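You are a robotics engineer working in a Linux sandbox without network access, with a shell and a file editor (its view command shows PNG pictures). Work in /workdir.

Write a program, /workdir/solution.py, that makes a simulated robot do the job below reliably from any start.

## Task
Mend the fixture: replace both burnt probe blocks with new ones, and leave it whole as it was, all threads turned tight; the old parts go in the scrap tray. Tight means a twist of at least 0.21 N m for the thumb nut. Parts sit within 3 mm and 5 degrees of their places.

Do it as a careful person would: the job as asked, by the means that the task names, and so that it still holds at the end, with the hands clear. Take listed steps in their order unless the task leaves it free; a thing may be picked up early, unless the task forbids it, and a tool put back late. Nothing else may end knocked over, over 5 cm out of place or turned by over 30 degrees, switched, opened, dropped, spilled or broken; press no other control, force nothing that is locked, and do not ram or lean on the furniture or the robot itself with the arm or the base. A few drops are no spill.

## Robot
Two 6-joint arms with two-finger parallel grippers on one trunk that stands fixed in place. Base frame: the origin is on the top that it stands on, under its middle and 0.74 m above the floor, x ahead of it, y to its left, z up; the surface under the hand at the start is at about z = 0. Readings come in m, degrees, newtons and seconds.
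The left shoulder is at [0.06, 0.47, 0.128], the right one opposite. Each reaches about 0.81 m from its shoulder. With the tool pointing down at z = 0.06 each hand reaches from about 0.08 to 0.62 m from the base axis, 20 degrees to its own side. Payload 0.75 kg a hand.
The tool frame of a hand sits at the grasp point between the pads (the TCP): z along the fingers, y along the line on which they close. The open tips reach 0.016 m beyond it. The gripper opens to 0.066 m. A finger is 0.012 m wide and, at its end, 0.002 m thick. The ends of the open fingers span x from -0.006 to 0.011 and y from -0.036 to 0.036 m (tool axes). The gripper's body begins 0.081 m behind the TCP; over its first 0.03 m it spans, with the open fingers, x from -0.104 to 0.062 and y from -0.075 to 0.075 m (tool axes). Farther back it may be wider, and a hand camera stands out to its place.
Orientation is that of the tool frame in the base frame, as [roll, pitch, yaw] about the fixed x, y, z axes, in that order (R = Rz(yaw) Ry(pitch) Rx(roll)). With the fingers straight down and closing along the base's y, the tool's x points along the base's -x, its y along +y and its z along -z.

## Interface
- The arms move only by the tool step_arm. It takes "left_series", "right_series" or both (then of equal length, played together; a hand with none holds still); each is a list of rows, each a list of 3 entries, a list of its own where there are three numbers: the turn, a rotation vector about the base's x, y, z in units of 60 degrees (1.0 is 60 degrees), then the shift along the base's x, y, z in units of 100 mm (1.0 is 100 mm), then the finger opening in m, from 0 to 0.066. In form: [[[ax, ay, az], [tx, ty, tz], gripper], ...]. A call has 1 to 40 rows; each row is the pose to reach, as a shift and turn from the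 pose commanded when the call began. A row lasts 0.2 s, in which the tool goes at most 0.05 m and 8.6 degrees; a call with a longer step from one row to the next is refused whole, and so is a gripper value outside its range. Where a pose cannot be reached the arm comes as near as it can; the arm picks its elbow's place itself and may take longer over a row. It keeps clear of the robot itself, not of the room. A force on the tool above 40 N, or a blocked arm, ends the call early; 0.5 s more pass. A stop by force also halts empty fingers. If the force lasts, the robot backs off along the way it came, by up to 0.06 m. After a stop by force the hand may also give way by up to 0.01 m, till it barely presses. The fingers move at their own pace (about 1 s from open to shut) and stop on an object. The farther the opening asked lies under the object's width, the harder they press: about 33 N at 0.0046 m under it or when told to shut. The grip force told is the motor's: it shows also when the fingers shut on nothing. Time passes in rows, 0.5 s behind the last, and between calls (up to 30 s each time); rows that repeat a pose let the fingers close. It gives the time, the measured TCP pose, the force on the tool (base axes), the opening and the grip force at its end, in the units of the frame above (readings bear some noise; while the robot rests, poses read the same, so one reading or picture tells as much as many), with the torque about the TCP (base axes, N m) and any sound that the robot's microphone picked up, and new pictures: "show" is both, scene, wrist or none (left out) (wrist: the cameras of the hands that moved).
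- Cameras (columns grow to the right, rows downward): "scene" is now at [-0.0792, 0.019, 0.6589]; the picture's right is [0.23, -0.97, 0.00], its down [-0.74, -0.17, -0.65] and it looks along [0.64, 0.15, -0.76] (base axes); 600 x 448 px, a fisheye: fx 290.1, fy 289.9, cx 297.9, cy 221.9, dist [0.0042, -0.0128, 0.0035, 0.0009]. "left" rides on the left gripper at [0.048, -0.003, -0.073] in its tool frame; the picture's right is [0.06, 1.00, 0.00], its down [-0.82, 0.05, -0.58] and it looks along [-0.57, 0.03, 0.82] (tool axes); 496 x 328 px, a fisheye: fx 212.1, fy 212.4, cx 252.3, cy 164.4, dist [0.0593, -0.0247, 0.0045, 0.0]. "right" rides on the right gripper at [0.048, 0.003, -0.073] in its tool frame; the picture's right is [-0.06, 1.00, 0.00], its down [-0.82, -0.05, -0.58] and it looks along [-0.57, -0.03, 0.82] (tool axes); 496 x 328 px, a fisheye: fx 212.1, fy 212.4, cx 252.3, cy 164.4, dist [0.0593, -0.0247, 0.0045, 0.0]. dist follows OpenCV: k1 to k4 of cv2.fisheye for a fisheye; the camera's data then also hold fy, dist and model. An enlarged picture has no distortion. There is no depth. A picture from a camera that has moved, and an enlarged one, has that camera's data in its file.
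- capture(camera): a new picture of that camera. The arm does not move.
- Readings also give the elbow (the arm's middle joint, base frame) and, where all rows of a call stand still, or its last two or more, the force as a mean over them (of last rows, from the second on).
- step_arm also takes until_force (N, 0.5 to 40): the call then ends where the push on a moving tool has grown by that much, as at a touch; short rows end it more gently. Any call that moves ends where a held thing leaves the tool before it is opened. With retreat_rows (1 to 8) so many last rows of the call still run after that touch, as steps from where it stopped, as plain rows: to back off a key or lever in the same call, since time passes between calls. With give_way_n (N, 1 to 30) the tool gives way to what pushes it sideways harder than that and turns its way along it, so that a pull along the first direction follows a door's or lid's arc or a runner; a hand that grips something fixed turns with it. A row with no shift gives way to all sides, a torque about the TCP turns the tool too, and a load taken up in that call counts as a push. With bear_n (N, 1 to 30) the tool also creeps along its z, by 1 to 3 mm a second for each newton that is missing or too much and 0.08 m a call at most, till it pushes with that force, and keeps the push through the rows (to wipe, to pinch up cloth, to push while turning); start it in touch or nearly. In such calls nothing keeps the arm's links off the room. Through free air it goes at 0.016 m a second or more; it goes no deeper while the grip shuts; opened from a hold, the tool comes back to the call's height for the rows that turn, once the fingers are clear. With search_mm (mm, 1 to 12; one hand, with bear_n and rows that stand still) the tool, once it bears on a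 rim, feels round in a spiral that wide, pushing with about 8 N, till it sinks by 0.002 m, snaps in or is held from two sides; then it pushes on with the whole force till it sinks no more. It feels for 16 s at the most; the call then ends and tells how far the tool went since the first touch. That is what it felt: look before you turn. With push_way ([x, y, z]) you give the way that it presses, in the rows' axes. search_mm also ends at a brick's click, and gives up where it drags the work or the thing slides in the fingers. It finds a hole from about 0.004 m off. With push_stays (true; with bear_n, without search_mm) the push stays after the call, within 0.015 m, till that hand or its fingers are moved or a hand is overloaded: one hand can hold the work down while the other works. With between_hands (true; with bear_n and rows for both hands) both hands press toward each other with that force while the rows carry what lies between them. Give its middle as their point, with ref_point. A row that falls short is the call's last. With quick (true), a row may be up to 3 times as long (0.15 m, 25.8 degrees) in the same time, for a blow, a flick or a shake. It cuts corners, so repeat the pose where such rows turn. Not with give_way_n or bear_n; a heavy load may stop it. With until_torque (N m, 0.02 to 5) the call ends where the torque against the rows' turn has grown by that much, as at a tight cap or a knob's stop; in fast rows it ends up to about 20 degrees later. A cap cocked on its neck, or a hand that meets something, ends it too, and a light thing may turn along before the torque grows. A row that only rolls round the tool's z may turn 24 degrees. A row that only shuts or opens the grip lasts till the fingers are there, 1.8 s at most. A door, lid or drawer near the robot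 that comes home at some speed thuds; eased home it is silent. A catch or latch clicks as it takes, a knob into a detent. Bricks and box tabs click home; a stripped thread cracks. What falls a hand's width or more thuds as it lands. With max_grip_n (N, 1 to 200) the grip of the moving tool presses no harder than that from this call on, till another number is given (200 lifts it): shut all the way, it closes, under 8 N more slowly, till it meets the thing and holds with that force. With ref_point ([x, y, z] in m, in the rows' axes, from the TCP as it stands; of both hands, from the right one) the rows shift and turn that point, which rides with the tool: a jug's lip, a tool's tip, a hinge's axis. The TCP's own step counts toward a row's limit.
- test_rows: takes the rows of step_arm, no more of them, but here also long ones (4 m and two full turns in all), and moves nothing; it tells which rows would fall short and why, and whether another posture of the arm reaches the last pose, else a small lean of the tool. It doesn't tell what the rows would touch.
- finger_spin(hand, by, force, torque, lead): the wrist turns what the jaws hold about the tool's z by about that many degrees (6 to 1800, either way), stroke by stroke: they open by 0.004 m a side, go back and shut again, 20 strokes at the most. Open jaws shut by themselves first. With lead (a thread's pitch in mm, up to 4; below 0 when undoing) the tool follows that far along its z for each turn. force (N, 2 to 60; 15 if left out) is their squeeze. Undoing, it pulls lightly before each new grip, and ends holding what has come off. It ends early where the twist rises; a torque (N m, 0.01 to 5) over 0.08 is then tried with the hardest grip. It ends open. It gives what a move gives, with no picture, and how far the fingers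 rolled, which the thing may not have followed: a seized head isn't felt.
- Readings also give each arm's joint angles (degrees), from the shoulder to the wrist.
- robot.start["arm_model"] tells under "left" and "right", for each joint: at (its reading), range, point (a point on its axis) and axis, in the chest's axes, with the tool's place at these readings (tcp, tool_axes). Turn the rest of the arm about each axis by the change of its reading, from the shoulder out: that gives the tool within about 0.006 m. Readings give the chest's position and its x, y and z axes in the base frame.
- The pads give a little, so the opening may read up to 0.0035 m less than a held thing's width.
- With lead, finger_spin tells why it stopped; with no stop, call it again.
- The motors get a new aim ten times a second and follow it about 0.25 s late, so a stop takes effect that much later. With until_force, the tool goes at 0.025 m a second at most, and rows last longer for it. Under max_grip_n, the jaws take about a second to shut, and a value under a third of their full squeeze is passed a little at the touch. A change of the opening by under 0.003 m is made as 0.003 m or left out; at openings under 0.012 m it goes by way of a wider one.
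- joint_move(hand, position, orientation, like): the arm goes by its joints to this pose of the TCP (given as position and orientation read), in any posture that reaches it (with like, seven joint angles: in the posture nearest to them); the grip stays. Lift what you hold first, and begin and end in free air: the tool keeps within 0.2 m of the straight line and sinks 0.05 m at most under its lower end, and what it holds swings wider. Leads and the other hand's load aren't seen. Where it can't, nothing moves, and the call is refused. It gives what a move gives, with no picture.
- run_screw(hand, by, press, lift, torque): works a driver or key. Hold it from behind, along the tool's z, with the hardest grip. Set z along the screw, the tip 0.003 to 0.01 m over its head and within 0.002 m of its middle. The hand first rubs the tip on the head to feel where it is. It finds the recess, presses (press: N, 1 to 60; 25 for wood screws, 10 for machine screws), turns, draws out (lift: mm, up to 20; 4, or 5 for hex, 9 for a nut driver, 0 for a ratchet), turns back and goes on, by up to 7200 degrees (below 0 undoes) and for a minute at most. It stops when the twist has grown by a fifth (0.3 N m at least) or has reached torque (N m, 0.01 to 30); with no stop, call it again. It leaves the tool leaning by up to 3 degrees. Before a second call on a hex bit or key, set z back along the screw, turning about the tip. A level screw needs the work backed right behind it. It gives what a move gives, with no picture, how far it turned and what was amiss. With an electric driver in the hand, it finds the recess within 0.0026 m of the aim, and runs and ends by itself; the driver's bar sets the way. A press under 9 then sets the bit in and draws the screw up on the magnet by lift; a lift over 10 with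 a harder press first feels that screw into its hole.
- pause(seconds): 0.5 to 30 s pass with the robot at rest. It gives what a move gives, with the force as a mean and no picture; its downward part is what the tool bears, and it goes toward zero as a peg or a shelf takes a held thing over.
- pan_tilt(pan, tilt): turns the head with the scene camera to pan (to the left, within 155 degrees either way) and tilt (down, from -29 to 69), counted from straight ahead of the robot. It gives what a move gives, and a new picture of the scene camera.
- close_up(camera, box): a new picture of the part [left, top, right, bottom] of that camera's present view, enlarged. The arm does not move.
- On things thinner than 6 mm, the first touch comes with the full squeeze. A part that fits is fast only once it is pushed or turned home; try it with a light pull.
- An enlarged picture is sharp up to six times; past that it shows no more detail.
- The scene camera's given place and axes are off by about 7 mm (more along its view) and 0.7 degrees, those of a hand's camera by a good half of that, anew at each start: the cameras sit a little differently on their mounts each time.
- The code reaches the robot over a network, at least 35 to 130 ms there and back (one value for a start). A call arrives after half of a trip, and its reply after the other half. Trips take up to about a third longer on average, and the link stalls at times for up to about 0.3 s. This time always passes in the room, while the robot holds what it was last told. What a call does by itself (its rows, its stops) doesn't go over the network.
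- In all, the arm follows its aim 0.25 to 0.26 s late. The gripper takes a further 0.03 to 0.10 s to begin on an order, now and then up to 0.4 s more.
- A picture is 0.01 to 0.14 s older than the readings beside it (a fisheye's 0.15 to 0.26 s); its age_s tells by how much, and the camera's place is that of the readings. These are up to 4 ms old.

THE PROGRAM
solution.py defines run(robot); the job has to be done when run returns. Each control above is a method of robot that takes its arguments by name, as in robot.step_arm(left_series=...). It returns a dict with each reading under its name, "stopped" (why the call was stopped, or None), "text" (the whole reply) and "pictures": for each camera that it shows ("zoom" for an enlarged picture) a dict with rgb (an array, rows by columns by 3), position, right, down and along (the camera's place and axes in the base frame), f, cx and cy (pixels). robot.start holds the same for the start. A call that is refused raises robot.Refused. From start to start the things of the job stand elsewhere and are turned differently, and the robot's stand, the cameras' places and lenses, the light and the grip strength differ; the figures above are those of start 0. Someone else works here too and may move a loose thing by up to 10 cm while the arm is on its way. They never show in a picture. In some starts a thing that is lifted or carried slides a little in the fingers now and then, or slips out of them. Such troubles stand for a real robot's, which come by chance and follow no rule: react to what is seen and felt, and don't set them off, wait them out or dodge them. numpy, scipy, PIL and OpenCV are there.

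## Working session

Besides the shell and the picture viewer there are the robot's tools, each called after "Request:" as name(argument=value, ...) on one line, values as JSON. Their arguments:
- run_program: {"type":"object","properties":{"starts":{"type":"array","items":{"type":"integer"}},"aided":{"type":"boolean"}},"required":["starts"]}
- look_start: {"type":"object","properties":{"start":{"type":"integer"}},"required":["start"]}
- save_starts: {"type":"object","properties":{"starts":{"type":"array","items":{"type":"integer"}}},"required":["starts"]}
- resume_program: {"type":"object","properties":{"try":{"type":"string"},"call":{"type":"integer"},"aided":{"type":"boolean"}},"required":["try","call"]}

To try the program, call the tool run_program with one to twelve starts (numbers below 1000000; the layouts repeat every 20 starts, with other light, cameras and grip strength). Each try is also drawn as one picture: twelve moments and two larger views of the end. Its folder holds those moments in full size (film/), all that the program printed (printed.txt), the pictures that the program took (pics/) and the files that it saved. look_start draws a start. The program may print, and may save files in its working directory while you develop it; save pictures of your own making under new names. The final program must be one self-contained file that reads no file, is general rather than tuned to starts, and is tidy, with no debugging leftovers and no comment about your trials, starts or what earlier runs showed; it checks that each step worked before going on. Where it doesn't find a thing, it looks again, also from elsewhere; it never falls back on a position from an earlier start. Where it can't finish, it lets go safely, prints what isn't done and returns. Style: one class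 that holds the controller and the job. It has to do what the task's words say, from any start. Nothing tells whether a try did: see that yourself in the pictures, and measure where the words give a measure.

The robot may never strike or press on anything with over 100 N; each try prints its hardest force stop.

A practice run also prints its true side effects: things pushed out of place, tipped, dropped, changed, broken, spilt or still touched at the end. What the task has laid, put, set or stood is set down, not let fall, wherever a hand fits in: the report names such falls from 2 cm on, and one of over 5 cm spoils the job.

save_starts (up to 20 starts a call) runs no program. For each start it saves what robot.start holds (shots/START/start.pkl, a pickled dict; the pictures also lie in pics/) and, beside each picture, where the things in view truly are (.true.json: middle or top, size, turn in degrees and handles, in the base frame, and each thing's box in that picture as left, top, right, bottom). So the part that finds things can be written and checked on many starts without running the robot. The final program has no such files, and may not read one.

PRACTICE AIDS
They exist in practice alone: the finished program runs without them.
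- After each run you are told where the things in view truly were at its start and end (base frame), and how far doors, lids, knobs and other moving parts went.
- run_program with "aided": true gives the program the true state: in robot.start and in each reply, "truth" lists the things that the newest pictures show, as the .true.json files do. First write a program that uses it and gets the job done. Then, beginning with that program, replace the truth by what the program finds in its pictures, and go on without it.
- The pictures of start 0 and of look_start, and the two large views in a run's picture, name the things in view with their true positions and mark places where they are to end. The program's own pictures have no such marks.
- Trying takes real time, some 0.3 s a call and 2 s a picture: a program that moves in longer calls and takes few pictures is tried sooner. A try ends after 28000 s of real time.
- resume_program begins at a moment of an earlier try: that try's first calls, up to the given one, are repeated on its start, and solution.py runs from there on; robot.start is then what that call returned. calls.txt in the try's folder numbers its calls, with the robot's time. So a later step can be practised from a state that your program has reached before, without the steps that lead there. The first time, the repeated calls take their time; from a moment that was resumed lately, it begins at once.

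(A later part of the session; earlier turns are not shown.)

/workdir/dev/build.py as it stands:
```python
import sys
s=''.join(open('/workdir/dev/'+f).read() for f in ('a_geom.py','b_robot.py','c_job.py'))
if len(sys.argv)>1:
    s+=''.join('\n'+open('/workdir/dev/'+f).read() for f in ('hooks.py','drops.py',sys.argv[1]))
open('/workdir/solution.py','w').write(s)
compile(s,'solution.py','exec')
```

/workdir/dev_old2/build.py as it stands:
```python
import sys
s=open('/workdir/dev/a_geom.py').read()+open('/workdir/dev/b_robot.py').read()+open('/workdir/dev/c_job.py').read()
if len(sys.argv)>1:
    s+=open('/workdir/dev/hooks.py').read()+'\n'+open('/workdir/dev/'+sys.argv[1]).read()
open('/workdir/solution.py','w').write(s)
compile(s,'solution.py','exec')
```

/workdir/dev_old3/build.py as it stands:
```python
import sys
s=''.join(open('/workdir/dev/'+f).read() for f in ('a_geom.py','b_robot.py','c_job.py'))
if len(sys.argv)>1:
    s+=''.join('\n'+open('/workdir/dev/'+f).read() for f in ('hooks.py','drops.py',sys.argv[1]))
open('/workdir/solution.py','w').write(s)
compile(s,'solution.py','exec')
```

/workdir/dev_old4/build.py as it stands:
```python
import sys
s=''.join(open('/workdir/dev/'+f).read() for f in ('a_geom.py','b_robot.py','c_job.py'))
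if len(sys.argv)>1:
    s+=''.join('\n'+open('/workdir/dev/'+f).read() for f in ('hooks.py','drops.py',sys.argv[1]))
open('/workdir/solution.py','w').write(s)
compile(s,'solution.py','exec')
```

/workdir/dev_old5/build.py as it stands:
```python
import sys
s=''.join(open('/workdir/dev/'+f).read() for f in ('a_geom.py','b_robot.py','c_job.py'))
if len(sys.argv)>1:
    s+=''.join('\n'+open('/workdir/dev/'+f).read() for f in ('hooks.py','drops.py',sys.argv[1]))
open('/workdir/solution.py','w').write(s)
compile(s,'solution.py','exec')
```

```bash
cd /workdir; sed -n 351,700p dev/c_job.py; cat dev/full.py; cat dev/hooks.py
```

```text
        path[:, 5] = np.radians(turn) * np.sin(k * np.pi / 16) * (k <= 32)
        self.dither(hand, path, np.r_[np.full(28, 2.0), np.linspace(2, 0, 8)])

    def insert(self, hand, target):
        """Work the held part down to the target, feeling round where it catches."""
        for first, turn in ((0, 0), (22, 1.3), (45, -1.3)):
            if self.lower(hand, target) < 0.0025:
                return
            self.feel(hand, first, turn)
        self.lower(hand, target)

    def set_down(self, hand, spots):
        """Set the held part down on one of some spots; if askew, it tips onto its nearest face as it is let go."""
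        arm, T = self.hands[hand], self.choose_landing(hand, spots)
        part = arm["part"]
        self.mat[mark(np.zeros_like(self.mat), pose(T[:3, 3]), rect(*part["size"][:2])) > 0] = 0
        self.go(hand, shift(z=0.045) @ self.landing_pose(hand, T))
        self.sight_held(hand, self.hand_view(hand))
        target = self.landing_pose(hand, T)
        self.settle(hand, shift(z=0.011) @ target, 0.003, 0.004, pace=0.008)
        if self.lower(hand, target) > 0.009:
            raise Trouble(f"something is in the way of the {part['kind']}")
        G = self.tool(hand)
        x, y, _ = apply(G @ arm["grasp"], part["solids"][0]["middle"])
        tipped = G @ swing(wrap(pitch(inv(arm["grasp"])) - pitch(G), 90)) @ arm["grasp"]
        part.update(pose=resting(part["solids"], tipped, (x, y, T[2, 3])), seen=True)
        self.let_go(hand, part)

    def way_out(self, hand, plate):
        """The shortest slide that frees a plate for the fingers; other parts are pushed only if they must be."""
        flat = at_height(level(plate["pose"]), 0)
        face = apply(flat, grid(span(0.027, 0.009), span(0.088, 0.008), [0.002]))
        G = self.grasp_pose(hand, plate, flat)
        for solids in (self.obstacles(plate), self.obstacles(plate, loose=False)):
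            gaps = [min(clearance(face, [solid]), 0.004) - 0.002 for solid in solids]
            for way in sorted(grid(span(0.12, 0.01), span(0.12, 0.01), [0]), key=norm)[5:]:
                if (0.22 < self.radius(hand, pose(way) @ G) < REACH and clearance(face + way, solids) > 0.005
                        and finger_room(pose(way) @ G, plate["opening"], solids) > 0.008):
                    swept = np.concatenate([face + k * way for k in np.arange(0.1, 1, 0.1)])
                    if all(clearance(swept, [solid]) >= least for solid, least in zip(solids, gaps)):
                        return way
        raise Trouble(f"the {plate['kind']} is hemmed in")

    def drag(self, hand, plate):
        """Hook the shut fingers into a plate's middle window and draw it into the open."""
        T, way = plate["pose"], self.way_out(hand, plate)
        hook = self.grasp_pose(hand, plate, pose(apply(T, (0, 0, 0.006)) - [0, 0, 0.006]) @ spin(heading(T)))
        self.hands[hand]["opening"] = 0.0
        self.go(hand, shift(z=0.04) @ hook)
        self.settle(hand, shift(z=0.018) @ hook, 0.002, 0.003, pace=0.008)
        self.lower(hand, hook)
        self.shake(hand, np.r_[way[:2] * (1 + 0.007 / norm(way)), -max(T[2, 3], 0), 0, 0, 0])
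        self.lift(hand, 0.045, 8)
        plate["pose"] = at_height(pose(way) @ level(T), 0)
        self.survey()

    def pick_up(self, hand, part, goal):
        """Lift a loose part that is to go to the goal; gives whether the grip is the plain one."""
        arm = self.hands[hand]
        for _ in range(3):
            arm["opening"] = 0.066
            T = part["pose"]
            self.go(hand, at_height(self.grasp_pose(hand, part, T, goal), 0.11 + 0.7 * T[2, 3]))
            if not self.search_view(self.hand_view(hand), part, T):
                raise Trouble(f"the {part['kind']} isn't where it was")
            choice = self.choose_grasp(hand, part, goal)
            if choice or "plate" not in part["kind"] or part["pose"][2, 3] > 0.03:
                break
            self.drag(hand, part)
        if not choice:
            raise Trouble(f"the fingers have no room at the {part['kind']}")
        G, arm["opening"], plain = choice
        self.go(hand, G @ shift(z=-0.035))
        self.settle(hand, G @ shift(z=-0.019), 0.002, 0.003, pace=0.008)
        T, share = self.sight_loose(self.hand_view(hand), part, part["pose"])[:2]
        if share < 0.6 or abs(lean(T) - lean(part["pose"])) > 45:
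            raise Trouble(f"the {part['kind']} isn't where it was")
        self.settle(hand, T @ inv(part["pose"]) @ G, 0.0012, 0.0012)
        if plain and "plate" in part["kind"]:  # the tips go right down to the mat
            self.sink(hand, 0.0025)
        self.take_hold(hand, part, T)
        self.lift(hand, 0.04, 8)
        return plain

    def reach_seat(self, hand, part, deeper=0.0):
        """Bring the open fingers round a part that is on the fixture."""
        G = self.grasp_pose(hand, part, self.where(part))
        self.hands[hand]["opening"] = part["opening"]
        self.go(hand, at_height(G, max(0.115, G[2, 3] + 0.03)))
        self.sight_fixture(hand, self.hand_view(hand))
        self.settle(hand, shift(z=part["size"][2] - part["hold"] + 0.006) @ G, 0.0015, 0.003, pace=0.008)
        if not self.sight_fixture(hand, self.hand_view(hand)):
            raise Trouble("the fixture can't be made out")
        self.settle(hand, shift(z=-deeper) @ G, 0.001, 0.0012)
        return G

    def take_off(self, hand, part):
        """Lift a plate or a block off the fixture."""
        self.reach_seat(hand, part, 0.0025 * ("plate" in part["kind"]))
        self.take_hold(hand, part, self.where(part))
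        self.lift(hand, part["entry"] + 0.017 - part["seat"], 16)

    def put_on(self, hand, part):
        """Lower the held part into its place; it is let go only when it has got there."""
        arm = self.hands[hand]
        home = self.handy(hand, at_height(self.seat(part), part["stop"]))
        above = shift(z=part["entry"] + 0.006 - part["stop"])
        self.go(hand, at_height(self.carry_pose(hand, home), TRAVEL))
        self.sight_held(hand, self.hand_view(hand))
        for _ in range(3):
            if abs(pitch(self.carry_pose(hand, home))) > 24:
                raise Trouble(f"the {part['kind']} has swung in the fingers")
            self.settle(hand, shift(z=0.004) @ above @ self.carry_pose(hand, home), 0.002, 0.003, pace=0.006)
            view = self.hand_view(hand)
            self.sight_held(hand, view)
            if "plate" not in part["kind"]:  # a plate hides the base
                self.sight_fixture(hand, view)
            self.settle(hand, above @ self.carry_pose(hand, home), 0.0005, 0.0025)
            self.insert(hand, self.carry_pose(hand, home))
            self.sight_held(hand, self.hand_view(hand))
            if gap(self.tool(hand) @ arm["grasp"], home)[2] < 0.003:
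                part.update(fitted=True, raised=part["stop"] - part["seat"])
                return self.let_go(hand, part)
            self.lift(hand, self.way_to(hand, above @ self.carry_pose(hand, home))[2], 10)
        raise Trouble(f"the {part['kind']} doesn't go into its place")

    def check_seat(self, hand, part, height):
        """See that a part is at its place, no higher than this."""
        view = self.hand_view(hand)
        if not (self.sight_fixture(hand, view) and self.sight_seated(view, part)):
            raise Trouble(f"the {part['kind']} isn't seen at its place")
        if part["seat"] + part["raised"] > height + 0.003:
            raise Trouble(f"the {part['kind']} stands too high")

    # -- the nuts

    def straddle(self, hand, nut, angle):
        """Put the open fingers round a nut on its stud, with the wrist at the start of a stroke."""
        G = self.reach_seat(hand, nut)
        self.learn_sag(hand, angle)
        self.settle(hand, pose(G[:3, 3]) @ spin(heading(self.tool(hand))) @ DOWN, 0.0007, 0.0012)

    def roll_back(self, hand, nut, angle):
        """Open the fingers and turn them round the nut, keeping them at its height."""
        tool = self.tool(hand)
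        target = at_height(tool, self.grasp_pose(hand, nut, self.where(nut))[2, 3])
        rise = self.way_to(hand, target)[2] + gap(target, tool)[2] / 2
        self.roll(hand, angle, nut["opening"], np.clip(rise, -0.002, 0.005))

    def unscrew(self, hand, nut):
        """Turn a nut off its stud stroke by stroke; a light pull tells when it is free."""
        self.straddle(hand, nut, HIGH)
        for _ in range(14):
            self.roll_back(hand, nut, HIGH)
            self.roll(hand, LOW, 0.0, LEAD)
            if not self.holds(hand, nut):
                raise Trouble("the fingers missed the nut")
            nut["raised"] = min(nut["raised"] + LEAD, 0.008)
            if nut["raised"] > 0.007:
                before = self.tool(hand)
                self.shake(hand, np.r_[0, 0, 0.008, 0, 0, 0])
                lifted = gap(self.tool(hand), before)[2]
                if lifted > 0.0045:
                    self.take_hold(hand, nut, shift(z=lifted) @ self.where(nut))
                    self.rise(hand)
                    self.roll(hand, 0)
                    return
                self.lift(hand, -0.008, 1)
        raise Trouble("a nut doesn't come off")

    def tighten(self, hand, nut):
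        """Turn a nut on in small steps till the wrist bears the full twist; gives whether it does."""
        self.let_go(hand, nut)
        self.straddle(hand, nut, LOW)
        self.grip(hand, 0.0)
        for _ in range(24):
            self.roll(hand, self.wrist(hand) + 3)
            if not self.holds(hand, nut):
                raise Trouble("the nut slipped out of the fingers")
            torques = [self.state[hand + "_wrist_torque"][2]]
            while len(torques) < 4 and np.mean(torques) > TWIST - 0.04:
                torques.append(self.call("pause", seconds=0.5)[hand + "_wrist_torque"][2])
            if np.mean(torques) > TWIST:
                return True
        return False

    # -- the steps of the job

    def fetch(self, part, goal=None):
        """Get a part into a hand that reaches the goal, by way of the mat if need be; gives that hand."""
        reach = REACH + 0.03 * ("block" in part["kind"])
        for _ in range(6):
            T = self.where(part)
            to = T if goal is None else goal
            if max(self.radius(self.nearer(P), P) for P in (T, to)) > reach:
                raise Trouble(f"the {part['kind']} or its goal is out of reach")
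            hand = min(SIDE, key=lambda h: max(self.radius(h, T), self.radius(h, to)) + 0.002 * SIDE[h])
            if self.radius(hand, T) > reach or lean(T) > ASKEW:
                hand = self.nearer(T)
            direct, plain = self.radius(hand, to) <= reach, True
            self.use(hand)
            if not part["fitted"]:
                plain = self.pick_up(hand, part, to if direct else T)
            elif part["kind"] == "nut":
                self.unscrew(hand, part)
            else:
                self.take_off(hand, part)
            if direct and (plain or part["kind"] == "burnt block"):
                return hand
            self.set_down(hand, self.free_spots(part, [hand] if direct or lean(T) > ASKEW else SIDE))
        raise Trouble(f"the {part['kind']} can't be stood up")

    def set_aside(self, part):
        self.survey()
        hand = self.fetch(part)
        self.set_down(hand, self.free_spots(part, [hand]))

    def scrap(self, block):
        """Stand a burnt block in its half of the scrap tray."""
        tray = self.scrap_tray
        self.survey()
        if not self.scrapped(block):
            hand = self.fetch(block, tray["pose"])
            if not any(self.search_view(self.look_at(hand, tray["pose"], z), tray, tray["pose"]) for z in (0.15, 0.2)):
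                raise Trouble("the scrap tray isn't where it was")
            spots = [level(tray["pose"] @ shift(0, y, TRAY_FLOOR)) for y in (-0.03, 0.03)]
            others = [p["pose"] for p in self.loose_parts(block) if p["kind"] == block["kind"]] or [self.fixture]
            self.set_down(hand, [max(spots, key=lambda T: min(distance(T, P) for P in others))])
        view = self.look_at(self.nearer(tray["pose"]), tray["pose"])
        if not (self.search_view(view, tray, tray["pose"]) and self.search_view(view, block, block["pose"])
                and self.scrapped(block)):
            raise Trouble("the burnt block isn't seen in the scrap tray")

    def scrapped(self, block):
        x, y, z = apply(inv(self.scrap_tray["pose"]) @ self.where(block), block["solids"][0]["middle"])
        return not block["fitted"] and abs(x) < 0.042 and abs(y) < 0.057 and z < 0.028

    def put_back(self, part):
        if not part["fitted"] or part["seat"] + part["raised"] > part["stop"] + 0.003:
            self.survey()
            hand = self.fetch(part, self.seat(part))
            self.put_on(hand, part)
            self.check_seat(hand, part, part["stop"])

    def screw_down(self, nut):
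        """Put a nut on its stud, run it down till it meets the plate, and tighten it."""
        self.put_back(nut)
        hand = self.nearer(self.seat(nut))
        self.use(hand)
        self.straddle(hand, nut, LOW)
        for stroke in range(11):
            self.roll_back(hand, nut, LOW)
            push = 0.003 * (stroke == 0)
            reply = self.roll(hand, HIGH, 0.0, -LEAD - push, 22 if nut["raised"] > 0.003 else 11, until_torque=0.12)
            nut["raised"] = max(nut["raised"] - LEAD, 0)
            if reply["stopped"] and self.tighten(hand, nut):
                self.let_go(hand, nut)
                self.roll(hand, 0)
                return self.check_seat(hand, nut, nut["seat"] - 0.001)
        raise Trouble("a nut doesn't take its thread")

    def free_hands(self):
        """Draw both hands back from the work, and stand what they still hold on the mat."""
        for hand, arm in self.hands.items():
            part = arm["part"]
            if part and not self.holds(hand, part):
                part["pose"] = at_height(level(self.tool(hand) @ arm["grasp"]), 0)
                arm["part"] = part = None
            if not part and self.width(hand) > 0.004:
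                self.grip(hand, min(self.width(hand) + 0.014, 0.066))
            if self.tool(hand)[2, 3] < TRAVEL - 0.01:  # slowly at first, in case the fingers are caught
                self.lift(hand, 0.036, 12)
                self.rise(hand)
            if part:
                self.set_down(hand, self.free_spots(part, [hand]))
            self.grip(hand, 0.066)
            if abs(self.wrist(hand)) > 100:
                self.roll(hand, 0)

    def attempt(self, step, *parts, tries=8):
        """Do a step; after any trouble free the hands, find the step's parts anew and do it again."""
        for count in range(tries):
            try:
                if count:
                    self.free_hands()
                    for part in parts:
                        self.look_for(part)
                return step(*parts)
            except Trouble as trouble:
                print(f"Trouble: {trouble}.")
        raise Trouble(f"a step failed {tries} times")

    def get_ready(self):
        for hand in SIDE:
            self.calibrate_camera(hand)
        self.find_fixture()
        self.find_trays()
        for hand in SIDE:
            self.calibrate_arm(hand)

    def mend(self):
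        """Do the job, and keep the list of what is still to do."""
        nuts = [self.add_part("nut", y) for y in STUDS]
        plates = [self.add_part(kind, 0) for kind in ("nest plate", "guide plate")]
        for y in POCKETS:
            block = self.add_part("block", y)
            block["solids"] = unseen(block["solids"])  # its colour isn't known yet
        self.attempt(self.get_ready, tries=3)
        for part in nuts + plates:
            self.attempt(self.set_aside, part)
        self.to_do.pop(0)
        burnt = self.attempt(self.find_burnt, tries=3)
        for block in burnt:
            self.attempt(self.scrap, block)
        self.to_do.pop(0)
        for block in burnt[::-1]:
            new = self.add_part("block", block["place"][1, 3], at_height(self.block_tray["pose"], TRAY_FLOOR))
            self.attempt(self.put_back, new)
        self.to_do.pop(0)
        for plate in plates[::-1]:
            self.attempt(self.put_back, plate)
        self.to_do.pop(0)
        for nut in nuts:
            self.attempt(self.screw_down, nut)
        self.to_do.pop(0)

    def run(self):
        try:
            self.mend()
            print("The fixture is mended.")
        except Trouble as trouble:
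            print(f"Giving up: {trouble}. Not done: {'; '.join(self.to_do)}.")
        for _ in range(3):
            try:
                self.free_hands()
                for hand in SIDE:
                    self.park(hand)
                return
            except Trouble as trouble:
                print(f"Trouble in clearing the hands: {trouble}.")


def run(robot):
    FixtureRepair(robot).run()
def run(robot):
    import contextlib
    j=FixtureRepair(robot)
    class Tee:
        def __init__(s): s.f=open('log.txt','w'); s.keep=[]
        def write(s,t): s.f.write(t); s.f.flush(); s.keep.append(t)
        def flush(s): pass
    tee=Tee()
    try:
        with contextlib.redirect_stdout(tee): j.run()
    finally:
        dump(j)
        print('\n'.join(l[:110] for l in ''.join(tee.keep).split('\n') if l.startswith(('Trouble','Giving','The fixture')))[-700:])


# ---- dev hooks
import pickle, time, os
np.set_printoptions(precision=2, suppress=True, linewidth=170)
LOG = []
def show(T):
    v = untwist(T) if np.ndim(T) == 2 else T
    return np.round(np.r_[v[:3] * 1000, np.degrees(v[3:])], 2)
_fit = fit
NCALL = [0, 0]
def fit(sights, prior, sigma, start=None, reach=12, step=0.003):
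    F = _fit(sights, prior, sigma, start, reach, step)
    T, share = F[:2]
    import sys
    who = sys._getframe(1).f_code.co_name
    if who == '<genexpr>': return F
    NCALL[1] += 1
    print(f'   [{NCALL[0]}] fit#{NCALL[1]} {who} share {share:.2f} d', show(inv(prior) @ T), *([show(T)[:3].round(), f'lean {lean(T):.0f} merit {F.merit:.2f}'] if who == 'sight_loose' else []))
    os.makedirs('fits', exist_ok=True)
    for k, (view, solids) in enumerate(sights):
        im = cv2.resize(view['rgb'], None, fx=1.5, fy=1.5, interpolation=cv2.INTER_CUBIC)
        P, uv, n, hues, o, _ = visible_edges(view, solids, T, step)
        if len(P):
            d, sc = seek_edges(view, uv, n, o, hues, 2.5)
            for p, dd, s in zip(uv, d, sc):
                col = (0, 255, 0) if abs(dd) < .6 and s > .08 else (255, 255, 0) if abs(dd) < 1.3 and s > .08 else (255, 0, 0)
                cv2.circle(im, tuple(int(v) for v in np.round(((p + .5) * 1.5 - .5) * 16)), 16, col, -1, cv2.LINE_AA, 4)
        cv2.imwrite(f'fits/{NCALL[1]:03d}_{k}.jpg', im[..., ::-1])
    pickle.dump((sights, prior, sigma, start, reach, step), open(f'fits/{NCALL[1]:03d}.pkl', 'wb'))
    return F
_call = FixtureRepair.call
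def call(self, control, **k):
    r = _call(self, control, **k)
    NCALL[0] += 1
    self.ncall = NCALL[0]
    LOG.append((control, k, {a: b for a, b in r.items() if a != 'pictures'}))
    if r.get('stopped'): print(f'   [{NCALL[0]}] STOPPED', control, r['stopped'][:90])
    std = ('left_', 'right_', 'chest', 'head pan', 'time_s', 'left joints', 'right joints')
    extra = [l for l in r['text'].split('\n') if not l.startswith(std) and 'times; it has' not in l and not l.startswith(('stops so far', 'stopped in row'))]
    if extra and control not in ('capture', 'test_rows'): print(f'   [{NCALL[0]}] {control}:', ' | '.join(extra)[:400])
    return r
FixtureRepair.call = call
_shake = FixtureRepair.shake
def _wrap_settle(f):
    def g(self, hand, target, *a, **k):
        n0 = NCALL[0]
        f(self, hand, target, *a, **k); ok = True
        print(f'   [{NCALL[0]}] t={self.state["time_s"]} settle {hand} n={NCALL[0]-n0} ok={ok} miss', show(gap(self.tool(hand), target)))
        return ok
    return g
FixtureRepair.settle = _wrap_settle(FixtureRepair.settle)
def dump(job):
    pickle.dump(LOG, open('log.pkl', 'wb'))
    pickle.dump({k: v for k, v in job.__dict__.items() if k != 'robot'}, open('job.pkl', 'wb'))
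def restore(robot, path, base=None):
    job = FixtureRepair.__new__(FixtureRepair)
    job.__dict__.update(pickle.load(open('/workdir/runs/' + path, 'rb')))
    job.robot = robot
    NCALL[0] = getattr(job, 'ncall', 0) if base is None else base
    for p in job.parts:
        hue = p['solids'][0]['hue']; p.update(KINDS[p['kind']])
        if not hue: p['solids'] = unseen(p['solids'])
    if not hasattr(job, 'random'):
        job.random = np.random.default_rng(0); job.to_do = ['x'] * 5
        job.block_tray = dict(BLOCK_TRAY, pose=job.block_tray, seen=True)
        for a in job.hands.values(): a['doubt'] = np.inf
    if not hasattr(job, 'headroom'):
        tall = np.pad(job.tall, ((50, 0), (0, 0)), constant_values=1); job.mat = np.pad(job.mat, ((50, 0), (0, 0)))
        job.headroom = cv2.distanceTransform(1 - tall, cv2.DIST_L2, 5) * CELL
    for a in job.hands.values(): a['limits'][2], a['limits'][4, 0] = (0.35, 2.65), 0.3
    job.scrap_tray['solids'] = SCRAP_TRAY['solids']
    job.state = dict(robot.start) if 'left_position' in robot.start else job.state
    return job

def tell(j,h,tag=''):
    r=j.state
    print(f'  [{NCALL[0]}]',tag,'t',r['time_s'],'q',r[h+'_joint angles'],'w',j.width(h),'F',r[h+'_finger_force'],r[h+'_wrist_force'],r[h+'_wrist_torque'],'lag',show(gap(j.reading(h),j.hands[h]['rest'])))

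def checkpoint(j, tag=''):
    os.makedirs('ck', exist_ok=True)
    pickle.dump({k: v for k, v in j.__dict__.items() if k != 'robot'}, open(f'ck/{NCALL[0]}.pkl', 'wb'))
    print(f'== [{NCALL[0]}] t={j.state["time_s"]} {tag}')
def _ck(name):
    f = getattr(FixtureRepair, name, None)
    if f is None: return
    def g(self, *a, **k):
        r = f(self, *a, **k)
        checkpoint(self, f'{name} {[x["kind"] if isinstance(x, dict) else x for x in a if isinstance(x, (str, dict))]} -> {r if isinstance(r, (bool, str)) else ""}')
        return r
    setattr(FixtureRepair, name, g)
for _n in ('unscrew', 'set_down', 'take_off', 'get_ready', 'pick_up', 'put_on', 'straddle', 'set_aside', 'scrap', 'put_back', 'screw_down', 'look_for', 'free_hands', 'find_burnt', 'drag'): _ck(_n)
def _after(name, say):
    f = getattr(FixtureRepair, name)
    def g(self, *a, **k):
        r = f(self, *a, **k)
        print(f'   [{NCALL[0]}] {name}', say(self, r, *a))
        return r
    setattr(FixtureRepair, name, g)
def _inhand(j, h):
    a = j.hands[h]
    g = inv(a['grasp']) @ (TIPS if a['part']['kind'] != 'nut' else shift(z=TIP))
    return f"tips in part {show(g)[:3]} pitch {pitch(g):.1f} heading {heading(g):.1f}"
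_after('sight_held', lambda j, r, h, v: _inhand(j, h))
_after('sight_seated', lambda j, r, v, p: f"{p['kind']} {r} raised {p['raised'] * 1000:.1f}")
_after('choose_landing', lambda j, r, h, s: f'{show(r)[:2]} lean {lean(r):.0f} tool pitch {pitch(j.landing_pose(h, r)):.0f} heading {heading(j.landing_pose(h, r)):.0f}')
_after('choose_grasp', lambda j, r, h, p, g: r and f'{show(r[0])[:3]} pitch {pitch(r[0]):.0f} heading {heading(r[0]):.0f} roll {np.degrees(np.arcsin(r[0][2, 1])):.0f} need {pitch(inv(p["pose"]) @ r[0]):.0f} {r[1:]}')
_after('search_view', lambda j, r, v, p, n: f"{p['kind']} {r} {show(p['pose'])[:3]} lean {lean(p['pose']):.0f} heading {heading(p['pose']):.0f}")
_after('lower', lambda j, r, h, t: f'{r * 1000:.1f} lag {j.lag(h) * 1000:.1f}')
_after('feel', lambda j, r, h, *a: f'z {j.tool(h)[2, 3] * 1000:.1f} lag {j.lag(h) * 1000:.1f}')
_after('insert', lambda j, r, h, t: f'{show(gap(j.tool(h), t))} lag {j.lag(h) * 1000:.1f}')
_after('find_fixture', lambda j, r: f'{show(j.fixture)} head {show(j.head)}')
_after('find_trays', lambda j, r: f"{show(j.block_tray['pose'])} {show(j.scrap_tray['pose'])}")
_after('calibrate_arm', lambda j, r, h: f"{h} {np.degrees(j.hands[h]['errors'][:6])} {j.hands[h]['errors'][6:] * 1000}")
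_after('roll_back', lambda j, r, h, n, a: f"raised {n['raised'] * 1000:.1f} off {show(gap(j.tool(h), j.grasp_pose(h, n, j.where(n))))[:3]} lean {lean(j.tool(h)):.1f}")

_search = FixtureRepair.search_view
def search_view(self, view, part, near):
    os.makedirs('views', exist_ok=True)
    pickle.dump((view, dict(part), near, {k: v for k, v in self.__dict__.items() if k not in ('robot', 'state', 'lens', 'mat', 'tall', 'headroom')}), open(f'views/{NCALL[0]}_{part["kind"][:5]}.pkl', 'wb'))
    return _search(self, view, part, near)
FixtureRepair.search_view = search_view
```

```bash
cd /workdir; python3 dev/build.py; rm -rf dev_old6; cp -r dev dev_old6; awk 'length>120' solution.py; python3 -m pyflakes solution.py 2>&1 | head; wc solution.py; nproc
```

```text
python3.13: No module named pyflakes
 1662 10073 84086 solution.py
2
```

Request:
run_program(starts=[82,80,66,68,69,70,79,64,65,67,63,81])

```text
start 82: the program ran to its end; ended at 1586 s after 659 calls; force stops 0; side effects: none; picture: runs/039_start82/film.png
truly, at the start (base frame, m): probe block middle [0.302, -0.314, 0.023], turned -97.0 degrees; probe block middle [0.325, -0.1, 0.049], turned -90.0 degrees; probe block middle [0.294, -0.374, 0.023], turned -97.0 degrees; guide plate middle [0.325, -0.1, 0.053], turned -90.0 degrees; nest plate middle [0.325, -0.1, 0.063], turned -90.0 degrees; thumb nut middle [0.325, -0.03, 0.075], turned -90.0 degrees; thumb nut middle [0.325, -0.17, 0.075], turned -90.0 degrees; burnt probe block middle [0.325, -0.066, 0.049], turned -90.0 degrees; burnt probe block middle [0.325, -0.134, 0.049], turned -90.0 degrees; scrap tray inside top [0.405, 0.17, 0.004], turned -90.0 degrees; block tray middle [0.298, -0.344, 0.008], turned -97.0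 degrees; leaflet middle [0.592, -0.185, 0.133], turned -89.0 degrees; scrap tray middle [0.405, 0.17, 0.013], turned -90.0 degrees
truly, at the end (base frame, m): probe block middle [0.325, -0.066, 0.049], turned -90.0 degrees; probe block middle [0.325, -0.1, 0.049], turned -90.0 degrees; probe block middle [0.325, -0.134, 0.049], turned -90.0 degrees; guide plate middle [0.325, -0.1, 0.053], turned -90.0 degrees; nest plate middle [0.325, -0.1, 0.063], turned -90.0 degrees; thumb nut middle [0.325, -0.03, 0.075], turned -146.0 degrees; thumb nut middle [0.325, -0.17, 0.075], turned -136.0 degrees; burnt probe block middle [0.404, 0.139, 0.023], turned -90.0 degrees; burnt probe block middle [0.408, 0.203, 0.023], turned -89.0 degrees; scrap tray inside top [0.405, 0.17, 0.004], turned -90.0 degrees; block tray middle [0.298, -0.344, 0.008], turned -97.0 degrees; scrap tray middle [0.405, 0.17, 0.013], turned -90.0 degrees; leaflet middle [0.592, -0.185, 0.133], turned -89.0 degrees
Trouble: the block isn't where it was.
The fixture is mended.

start 80: the program ran to its end; ended at 1441 s after 624 calls; force stops 0; side effects: none; picture: runs/039_start80/film.png
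truly, at the start (base frame, m): probe block middle [0.242, -0.368, 0.023], turned -62.0 degrees; probe block middle [0.271, -0.42, 0.023], turned -62.0 degrees; guide plate middle [0.175, -0.1, 0.053], turned -90.0 degrees; nest plate middle [0.175, -0.1, 0.063], turned -90.0 degrees; thumb nut middle [0.175, -0.03, 0.075], turned -90.0 degrees; thumb nut middle [0.175, -0.17, 0.075], turned -90.0 degrees; burnt probe block middle [0.175, -0.066, 0.049], turned -90.0 degrees; burnt probe block middle [0.175, -0.134, 0.049], turned -90.0 degrees; scrap tray inside top [0.255, 0.17, 0.004], turned -90.0 degrees; block tray middle [0.257, -0.394, 0.008], turned -62.0 degrees; leaflet middle [0.496, -0.055, 0.133], turned -90.0 degrees; scrap tray middle [0.255, 0.17, 0.013], turned -90.0 degrees
truly, at the end (base frame, m): probe block middle [0.175, -0.066, 0.049], turned -90.0 degrees; probe block middle [0.175, -0.1, 0.049], turned -90.0 degrees; probe block middle [0.175, -0.134, 0.049], turned -90.0 degrees; guide plate middle [0.175, -0.1, 0.053], turned -90.0 degrees; nest plate middle [0.175, -0.1, 0.063], turned -90.0 degrees; thumb nut middle [0.175, -0.03, 0.075], turned -158.0 degrees; thumb nut middle [0.175, -0.17, 0.075], turned 173.0 degrees; burnt probe block middle [0.255, 0.147, 0.023], turned -89.0 degrees; burnt probe block middle [0.253, 0.208, 0.023], turned -89.0 degrees; scrap tray inside top [0.255, 0.17, 0.004], turned -90.0 degrees; block tray middle [0.257, -0.394, 0.008], turned -62.0 degrees; scrap tray middle [0.255, 0.17, 0.013], turned -90.0 degrees
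Trouble: the nut left the fingers.
The fixture is mended.

start 66: the program ran to its end; ended at 1393 s after 592 calls; force stops 0; side effects: none; picture: runs/039_start66/film.png
truly, at the start (base frame, m): probe block middle [0.31, -0.333, 0.023], turned -64.0 degrees; probe block middle [0.225, -0.1, 0.049], turned -90.0 degrees; probe block middle [0.336, -0.387, 0.023], turned -64.0 degrees; guide plate middle [0.225, -0.1, 0.053], turned -90.0 degrees; nest plate middle [0.225, -0.1, 0.063], turned -90.0 degrees; thumb nut middle [0.225, -0.03, 0.075], turned -90.0 degrees; thumb nut middle [0.225, -0.17, 0.075], turned -90.0 degrees; burnt probe block middle [0.225, -0.066, 0.049], turned -90.0 degrees; burnt probe block middle [0.225, -0.134, 0.049], turned -90.0 degrees; scrap tray inside top [0.305, 0.17, 0.004], turned -90.0 degrees; block tray middle [0.323, -0.36, 0.008], turned -64.0 degrees; scrap tray middle [0.305, 0.17, 0.013], turned -90.0 degrees
truly, at the end (base frame, m): probe block middle [0.225, -0.066, 0.049], turned -90.0 degrees; probe block middle [0.225, -0.1, 0.049], turned -90.0 degrees; probe block middle [0.225, -0.134, 0.049], turned -90.0 degrees; guide plate middle [0.225, -0.101, 0.053], turned -90.0 degrees; nest plate middle [0.224, -0.101, 0.063], turned -90.0 degrees; thumb nut middle [0.225, -0.03, 0.075], turned -150.0 degrees; thumb nut middle [0.225, -0.17, 0.075], turned -145.0 degrees; burnt probe block middle [0.306, 0.144, 0.023], turned -90.0 degrees; burnt probe block middle [0.302, 0.202, 0.023], turned -90.0 degrees; scrap tray inside top [0.305, 0.17, 0.004], turned -90.0 degrees; block tray middle [0.323, -0.36, 0.008], turned -64.0 degrees; scrap tray middle [0.305, 0.17, 0.013],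 turned -90.0 degrees
The fixture is mended.

start 68: the program ran to its end; ended at 1414 s after 599 calls; force stops 0; side effects: none; picture: runs/039_start68/film.png
truly, at the start (base frame, m): probe block middle [0.184, -0.281, 0.023], turned -126.0 degrees; probe block middle [0.225, -0.05, 0.049], turned -90.0 degrees; probe block middle [0.149, -0.33, 0.023], turned -126.0 degrees; guide plate middle [0.225, -0.05, 0.053], turned -90.0 degrees; nest plate middle [0.225, -0.05, 0.063], turned -90.0 degrees; thumb nut middle [0.225, 0.02, 0.075], turned -90.0 degrees; thumb nut middle [0.225, -0.12, 0.075], turned -90.0 degrees; burnt probe block middle [0.225, -0.016, 0.049], turned -90.0 degrees; burnt probe block middle [0.225, -0.084, 0.049], turned -90.0 degrees; scrap tray inside top [0.305, 0.22, 0.004], turned -90.0 degrees; leaflet middle [0.504, -0.163, 0.133], turned -98.0 degrees; block tray middle [0.167, -0.305, 0.008], turned -126.0 degrees; scrap tray middle [0.305, 0.22, 0.013], turned -90.0 degrees
truly, at the end (base frame, m): probe block middle [0.225, -0.016, 0.049], turned -90.0 degrees; probe block middle [0.225, -0.05, 0.049], turned -90.0 degrees; probe block middle [0.225, -0.084, 0.049], turned -90.0 degrees; guide plate middle [0.225, -0.05, 0.053], turned -90.0 degrees; nest plate middle [0.225, -0.051, 0.063], turned -90.0 degrees; thumb nut middle [0.225, 0.02, 0.075], turned 142.0 degrees; thumb nut middle [0.225, -0.12, 0.075], turned 121.0 degrees; burnt probe block middle [0.305, 0.194, 0.023], turned -89.0 degrees; burnt probe block middle [0.303, 0.254, 0.023], turned -90.0 degrees; scrap tray inside top [0.305, 0.22, 0.004], turned -90.0 degrees; block tray middle [0.167, -0.305, 0.008], turned -126.0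 degrees; scrap tray middle [0.305, 0.22, 0.013], turned -90.0 degrees; leaflet middle [0.504, -0.163, 0.133], turned -98.0 degrees
The fixture is mended.

start 69: the program ran to its end; ended at 1545 s after 660 calls; force stops 0; side effects: none; picture: runs/039_start69/film.png
truly, at the start (base frame, m): probe block middle [0.078, -0.185, 0.023], turned -91.0 degrees; probe block middle [0.125, 0.05, 0.049], turned -90.0 degrees; probe block middle [0.077, -0.245, 0.023], turned -91.0 degrees; guide plate middle [0.125, 0.05, 0.053], turned -90.0 degrees; nest plate middle [0.125, 0.05, 0.063], turned -90.0 degrees; thumb nut middle [0.125, 0.12, 0.075], turned -90.0 degrees; thumb nut middle [0.125, -0.02, 0.075], turned -90.0 degrees; burnt probe block middle [0.125, 0.084, 0.049], turned -90.0 degrees; burnt probe block middle [0.125, 0.016, 0.049], turned -90.0 degrees; scrap tray inside top [0.205, 0.32, 0.004], turned -90.0 degrees; leaflet middle [0.431, 0.138, 0.133], turned -80.0 degrees; scrap tray middle [0.205, 0.32, 0.013], turned -90.0 degrees; block tray middle [0.078, -0.215, 0.008], turned -91.0 degrees
truly, at the end (base frame, m): probe block middle [0.125, 0.084, 0.049], turned -90.0 degrees; probe block middle [0.125, 0.05, 0.049], turned -90.0 degrees; probe block middle [0.125, 0.016, 0.049], turned -90.0 degrees; guide plate middle [0.126, 0.05, 0.053], turned -90.0 degrees; nest plate middle [0.125, 0.051, 0.063], turned -90.0 degrees; thumb nut middle [0.125, 0.12, 0.075], turned 172.0 degrees; thumb nut middle [0.125, -0.02, 0.075], turned 143.0 degrees; burnt probe block middle [0.206, 0.294, 0.023], turned -90.0 degrees; burnt probe block middle [0.206, 0.353, 0.023], turned -90.0 degrees; scrap tray inside top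 [0.205, 0.32, 0.004], turned -90.0 degrees; scrap tray middle [0.205, 0.32, 0.013], turned -90.0 degrees; leaflet middle [0.431, 0.138, 0.133], turned -80.0 degrees; block tray middle [0.078, -0.215, 0.008], turned -91.0 degrees
Trouble: the guide plate left the fingers.
The fixture is mended.

start 70: the program ran to its end; ended at 1435 s after 610 calls; force stops 0; side effects: none; picture: runs/039_start70/film.png
truly, at the start (base frame, m): probe block middle [0.169, -0.248, 0.023], turned -103.0 degrees; probe block middle [0.125, 0.05, 0.049], turned -90.0 degrees; probe block middle [0.155, -0.306, 0.023], turned -103.0 degrees; guide plate middle [0.125, 0.05, 0.053], turned -90.0 degrees; nest plate middle [0.125, 0.05, 0.063], turned -90.0 degrees; thumb nut middle [0.125, 0.12, 0.075], turned -90.0 degrees; thumb nut middle [0.125, -0.02, 0.075], turned -90.0 degrees; burnt probe block middle [0.125, 0.084, 0.049], turned -90.0 degrees; burnt probe block middle [0.125, 0.016, 0.049], turned -90.0 degrees; scrap tray inside top [0.205, 0.32, 0.004], turned -90.0 degrees; leaflet middle [0.427, -0.005, 0.133], turned -80.0 degrees; block tray middle [0.162, -0.277, 0.008], turned -103.0 degrees; scrap tray middle [0.205, 0.32, 0.013], turned -90.0 degrees
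truly, at the end (base frame, m): probe block middle [0.125, 0.084, 0.049], turned -90.0 degrees; probe block middle [0.125, 0.05, 0.049], turned -90.0 degrees; probe block middle [0.125, 0.016, 0.049], turned -90.0 degrees; guide plate middle [0.125, 0.051, 0.053], turned -90.0 degrees; nest plate middle [0.125, 0.05, 0.063], turned -90.0 degrees; thumb nut middle [0.125, 0.12, 0.075], turned -169.0 degrees; thumb nut middle [0.125, -0.02, 0.075], turned 174.0 degrees; burnt probe block middle [0.206, 0.293, 0.023], turned -90.0 degrees; burnt probe block middle [0.204, 0.351, 0.023], turned -91.0 degrees; scrap tray inside top [0.205, 0.32, 0.004], turned -90.0 degrees; scrap tray middle [0.205, 0.32, 0.013], turned -90.0 degrees; block tray middle [0.162, -0.277, 0.008], turned -103.0 degrees
Trouble: the nest plate isn't where it was.
The fixture is mended.

start 79: the program ran to its end; ended at 1534 s after 629 calls; force stops 0; side effects: none; picture: runs/039_start79/film.png
truly, at the start (base frame, m): probe block middle [0.252, -0.356, 0.023], turned -68.0 degrees; probe block middle [0.275, -0.1, 0.049], turned -90.0 degrees; probe block middle [0.274, -0.411, 0.023], turned -68.0 degrees; guide plate middle [0.275, -0.1, 0.053], turned -90.0 degrees; nest plate middle [0.275, -0.1, 0.063], turned -90.0 degrees; thumb nut middle [0.275, -0.03, 0.075], turned -90.0 degrees; thumb nut middle [0.275, -0.17, 0.075], turned -90.0 degrees; burnt probe block middle [0.275, -0.066, 0.049], turned -90.0 degrees; burnt probe block middle [0.275, -0.134, 0.049], turned -90.0 degrees; scrap tray inside top [0.355, 0.17, 0.004], turned -90.0 degrees; block tray middle [0.263, -0.384, 0.008], turned -68.0 degrees; leaflet middle [0.529, -0.163, 0.133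], turned -88.0 degrees; scrap tray middle [0.355, 0.17, 0.013], turned -90.0 degrees
truly, at the end (base frame, m): probe block middle [0.275, -0.066, 0.049], turned -90.0 degrees; probe block middle [0.275, -0.1, 0.049], turned -90.0 degrees; probe block middle [0.275, -0.134, 0.049], turned -90.0 degrees; guide plate middle [0.275, -0.1, 0.053], turned -90.0 degrees; nest plate middle [0.275, -0.1, 0.063], turned -90.0 degrees; thumb nut middle [0.275, -0.03, 0.075], turned 168.0 degrees; thumb nut middle [0.275, -0.17, 0.075], turned -114.0 degrees; burnt probe block middle [0.355, 0.148, 0.023], turned -89.0 degrees; burnt probe block middle [0.357, 0.206, 0.023], turned -90.0 degrees; scrap tray inside top [0.355, 0.17, 0.004], turned -90.0 degrees; block tray middle [0.263, -0.384, 0.008], turned -68.0 degrees; scrap tray middle [0.355, 0.17, 0.013], turned -90.0 degrees; leaflet middle [0.529, -0.163, 0.133], turned -88.0 degrees
Trouble: the block isn't where it was.
The fixture is mended.

start 64: the program ran to its end; ended at 1513 s after 600 calls; force stops 0; side effects: none; picture: runs/039_start64/film.png
truly, at the start (base frame, m): probe block middle [0.386, -0.21, 0.023], turned -93.0 degrees; probe block middle [0.325, 0.0, 0.049], turned -90.0 degrees; probe block middle [0.383, -0.27, 0.023], turned -93.0 degrees; guide plate middle [0.325, 0.0, 0.053], turned -90.0 degrees; nest plate middle [0.325, 0.0, 0.063], turned -90.0 degrees; thumb nut middle [0.325, 0.07, 0.075], turned -90.0 degrees; thumb nut middle [0.325, -0.07, 0.075], turned -90.0 degrees; burnt probe block middle [0.325, 0.034, 0.049], turned -90.0 degrees; burnt probe block middle [0.325, -0.034, 0.049], turned -90.0 degrees; scrap tray inside top [0.405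, 0.27, 0.004], turned -90.0 degrees; block tray middle [0.385, -0.24, 0.008], turned -93.0 degrees; scrap tray middle [0.405, 0.27, 0.013], turned -90.0 degrees; leaflet middle [0.61, -0.015, 0.133], turned -81.0 degrees
truly, at the end (base frame, m): probe block middle [0.325, 0.034, 0.049], turned -90.0 degrees; probe block middle [0.325, 0.0, 0.049], turned -90.0 degrees; probe block middle [0.325, -0.034, 0.049], turned -90.0 degrees; guide plate middle [0.325, 0.001, 0.053], turned -90.0 degrees; nest plate middle [0.325, 0.001, 0.063], turned -90.0 degrees; thumb nut middle [0.325, 0.07, 0.075], turned 174.0 degrees; thumb nut middle [0.325, -0.07, 0.075], turned 114.0 degrees; burnt probe block middle [0.406, 0.242, 0.023], turned -90.0 degrees; burnt probe block middle [0.405, 0.301, 0.023], turned -90.0 degrees; scrap tray inside top [0.405, 0.27, 0.004], turned -90.0 degrees; scrap tray middle [0.405, 0.27, 0.013], turned -90.0 degrees; block tray middle [0.385, -0.24, 0.008], turned -93.0 degrees
Trouble: the nut isn't where it was.
The fixture is mended.

start 65: the program ran to its end; ended at 1375 s after 579 calls; force stops 0; side effects: none; picture: runs/039_start65/film.png
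truly, at the start (base frame, m): probe block middle [0.229, -0.28, 0.023], turned -76.0 degrees; probe block middle [0.175, -0.05, 0.049], turned -90.0 degrees; probe block middle [0.243, -0.339, 0.023], turned -76.0 degrees; guide plate middle [0.175, -0.05, 0.053], turned -90.0 degrees; nest plate middle [0.175, -0.05, 0.063], turned -90.0 degrees; thumb nut middle [0.175, 0.02, 0.075], turned -90.0 degrees; thumb nut middle [0.175, -0.12, 0.075], turned -90.0 degrees; burnt probe block middle [0.175, -0.016, 0.049], turned -90.0 degrees; burnt probe block middle [0.175, -0.084, 0.049], turned -90.0 degrees; scrap tray inside top [0.255, 0.22, 0.004], turned -90.0 degrees; block tray middle [0.236, -0.31, 0.008], turned -76.0 degrees; leaflet middle [0.496, -0.129, 0.133], turned -89.0 degrees; scrap tray middle [0.255, 0.22, 0.013], turned -90.0 degrees
truly, at the end (base frame, m): probe block middle [0.175, -0.016, 0.049], turned -90.0 degrees; probe block middle [0.175, -0.05, 0.049], turned -90.0 degrees; probe block middle [0.175, -0.084, 0.049], turned -90.0 degrees; guide plate middle [0.175, -0.051, 0.053], turned -90.0 degrees; nest plate middle [0.175, -0.05, 0.063], turned -90.0 degrees; thumb nut middle [0.175, 0.02, 0.075], turned 150.0 degrees; thumb nut middle [0.175, -0.12, 0.075], turned -179.0 degrees; burnt probe block middle [0.256, 0.194, 0.023], turned -90.0 degrees; burnt probe block middle [0.255, 0.253, 0.023], turned -89.0 degrees; scrap tray inside top [0.255, 0.22, 0.004], turned -90.0 degrees; block tray middle [0.236, -0.31, 0.008], turned -76.0 degrees; scrap tray middle [0.255, 0.22, 0.013], turned -90.0 degrees; leaflet middle [0.496, -0.129, 0.133], turned -89.0 degrees
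The fixture is mended.

start 67: the program ran to its end; ended at 1390 s after 572 calls; force stops 0; side effects: none; picture: runs/039_start67/film.png
truly, at the start (base frame, m): probe block middle [0.273, -0.329, 0.023], turned -107.0 degrees; probe block middle [0.175, -0.05, 0.049], turned -90.0 degrees; probe block middle [0.256, -0.386, 0.023], turned -107.0 degrees; guide plate middle [0.175, -0.05, 0.053], turned -90.0 degrees; nest plate middle [0.175, -0.05, 0.063], turned -90.0 degrees; thumb nut middle [0.175, 0.02, 0.075], turned -90.0 degrees; thumb nut middle [0.175, -0.12, 0.075], turned -90.0 degrees; burnt probe block middle [0.175, -0.016, 0.049], turned -90.0 degrees; burnt probe block middle [0.175, -0.084, 0.049], turned -90.0 degrees; scrap tray inside top [0.255, 0.22, 0.004], turned -90.0 degrees; block tray middle [0.264, -0.357, 0.008], turned -107.0 degrees; scrap tray middle [0.255, 0.22, 0.013], turned -90.0 degrees; leaflet middle [0.504, -0.102, 0.133], turned -87.0 degrees
truly, at the end (base frame, m): probe block middle [0.175, -0.084, 0.049], turned -90.0 degrees; probe block middle [0.175, -0.05, 0.049], turned -90.0 degrees; probe block middle [0.175, -0.016, 0.049], turned -90.0 degrees; guide plate middle [0.175, -0.05, 0.053], turned -90.0 degrees; nest plate middle [0.175, -0.051, 0.063], turned -90.0 degrees; thumb nut middle [0.175, 0.02, 0.075], turned -110.0 degrees; thumb nut middle [0.175, -0.12, 0.075], turned -162.0 degrees; burnt probe block middle [0.256, 0.192, 0.023], turned -89.0 degrees; burnt probe block middle [0.255, 0.253, 0.023], turned -89.0 degrees; scrap tray inside top [0.255, 0.22, 0.004], turned -90.0 degrees; block tray middle [0.264, -0.357, 0.008], turned -107.0 degrees; scrap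 tray middle [0.255, 0.22, 0.013], turned -90.0 degrees
The fixture is mended.

start 63: the program ran to its end; ended at 1345 s after 583 calls; force stops 0; side effects: none; picture: runs/039_start63/film.png
truly, at the start (base frame, m): probe block middle [0.219, -0.234, 0.023], turned -122.0 degrees; probe block middle [0.225, 0.0, 0.049], turned -90.0 degrees; probe block middle [0.187, -0.284, 0.023], turned -122.0 degrees; guide plate middle [0.225, 0.0, 0.053], turned -90.0 degrees; nest plate middle [0.225, 0.0, 0.063], turned -90.0 degrees; thumb nut middle [0.225, 0.07, 0.075], turned -90.0 degrees; thumb nut middle [0.225, -0.07, 0.075], turned -90.0 degrees; burnt probe block middle [0.225, 0.034, 0.049], turned -90.0 degrees; burnt probe block middle [0.225, -0.034, 0.049], turned -90.0 degrees; scrap tray inside top [0.305, 0.27, 0.004], turned -90.0 degrees; block tray middle [0.203, -0.259, 0.008], turned -122.0 degrees; scrap tray middle [0.305, 0.27, 0.013], turned -90.0 degrees; leaflet middle [0.515, -0.091, 0.133], turned -100.0 degrees
truly, at the end (base frame, m): probe block middle [0.225, 0.034, 0.049], turned -90.0 degrees; probe block middle [0.225, 0.0, 0.049], turned -90.0 degrees; probe block middle [0.225, -0.034, 0.049], turned -90.0 degrees; guide plate middle [0.225, -0.001, 0.053], turned -90.0 degrees; nest plate middle [0.225, -0.001, 0.063], turned -90.0 degrees; thumb nut middle [0.225, 0.07, 0.075], turned 180.0 degrees; thumb nut middle [0.225, -0.07, 0.075], turned -177.0 degrees; burnt probe block middle [0.304, 0.244, 0.023], turned -89.0 degrees; burnt probe block middle [0.304, 0.306, 0.023], turned -90.0 degrees; scrap tray inside top [0.305, 0.27, 0.004], turned -90.0 degrees; scrap tray middle [0.305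, 0.27, 0.013], turned -90.0 degrees; block tray middle [0.203, -0.259, 0.008], turned -122.0 degrees
The fixture is mended.

start 81: the program ran to its end; ended at 1448 s after 612 calls; force stops 0; side effects: none; picture: runs/039_start81/film.png
truly, at the start (base frame, m): probe block middle [0.339, -0.281, 0.023], turned -108.0 degrees; probe block middle [0.275, -0.05, 0.049], turned -90.0 degrees; probe block middle [0.32, -0.338, 0.023], turned -108.0 degrees; guide plate middle [0.275, -0.05, 0.053], turned -90.0 degrees; nest plate middle [0.275, -0.05, 0.063], turned -90.0 degrees; thumb nut middle [0.275, 0.02, 0.075], turned -90.0 degrees; thumb nut middle [0.275, -0.12, 0.075], turned -90.0 degrees; burnt probe block middle [0.275, -0.016, 0.049], turned -90.0 degrees; burnt probe block middle [0.275, -0.084, 0.049], turned -90.0 degrees; scrap tray inside top [0.355, 0.22, 0.004], turned -90.0 degrees; block tray middle [0.33, -0.309, 0.008], turned -108.0 degrees; scrap tray middle [0.355, 0.22, 0.013], turned -90.0 degrees; leaflet middle [0.606, -0.04, 0.133], turned -90.0 degrees
truly, at the end (base frame, m): probe block middle [0.275, -0.016, 0.049], turned -89.0 degrees; probe block middle [0.275, -0.05, 0.049], turned -90.0 degrees; probe block middle [0.275, -0.084, 0.049], turned -90.0 degrees; guide plate middle [0.274, -0.05, 0.053], turned -90.0 degrees; nest plate middle [0.275, -0.05, 0.063], turned -90.0 degrees; thumb nut middle [0.275, 0.02, 0.075], turned 173.0 degrees; thumb nut middle [0.275, -0.12, 0.075], turned -169.0 degrees; burnt probe block middle [0.356, 0.192, 0.023], turned -89.0 degrees; burnt probe block middle [0.356, 0.253, 0.023], turned -89.0 degrees; scrap tray inside top [0.355, 0.22, 0.004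], turned -90.0 degrees; block tray middle [0.33, -0.309, 0.008], turned -108.0 degrees; scrap tray middle [0.355, 0.22, 0.013], turned -90.0 degrees
Trouble: the burnt block isn't where it was.
The fixture is mended.
```

```bash
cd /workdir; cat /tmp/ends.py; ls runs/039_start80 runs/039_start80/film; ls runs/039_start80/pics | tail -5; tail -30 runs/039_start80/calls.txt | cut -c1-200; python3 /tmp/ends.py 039
```

```text
import sys,glob,os,re,pickle
import numpy as np
from PIL import Image, ImageDraw
run=sys.argv[1]
ims=[]
for d in sorted(glob.glob(f'/workdir/runs/{run}_start*'),key=lambda s:int(s.split('start')[-1])):
    z=sorted(glob.glob(d+'/pics/*_zoom.png'),key=lambda s:int(os.path.basename(s).split('_')[0]))
    im=Image.open(z[-1]).convert('RGB').resize((400,400),Image.LANCZOS)
    ImageDraw.Draw(im).text((4,4),d.split('/')[-1],fill=(255,255,0)); ims.append(im)
cols=4
M=Image.new('RGB',(400*cols,400*((len(ims)+cols-1)//cols)))
for k,im in enumerate(ims): M.paste(im,(k%cols*400,k//cols*400))
M.save('/tmp/ends.png')
runs/039_start80:
calls.txt
film
film.png
pics
printed.txt
solution.py

runs/039_start80/film:
00_0s.png
01_32s.png
02_107s.png
03_169s.png
04_273s.png
05_391s.png
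06_580s.png
07_674s.png
08_797s.png
09_969s.png
10_1212s.png
11_1441s.png
642_zoom.png
645_zoom.json
645_zoom.png
672_zoom.json
672_zoom.png
595 1402.8 s step_arm
596 1404.7 s step_arm
597 1408.9 s step_arm
598 1412.8 s step_arm
599 1413.8 s step_arm
600 1414.5 s step_arm
601 1415.3 s step_arm
602 1416.0 s step_arm
603 1416.8 s step_arm
604 1417.5 s step_arm
605 1418.6 s pause
606 1419.3 s step_arm
607 1420.4 s pause
608 1421.4 s pause
609 1422.5 s pause
610 1423.2 s step_arm
611 1424.3 s pause
612 1425.3 s pause
613 1426.4 s pause
614 1427.1 s step_arm
615 1428.1 s step_arm
616 1429.8 s step_arm
617 1431.8 s step_arm
618 1431.8 s close_up
619 1433.6 s step_arm
620 1434.3 s step_arm
621 1435.3 s step_arm
622 1436.2 s step_arm
623 1438.0 s step_arm
624 1441.2 s step_arm
```

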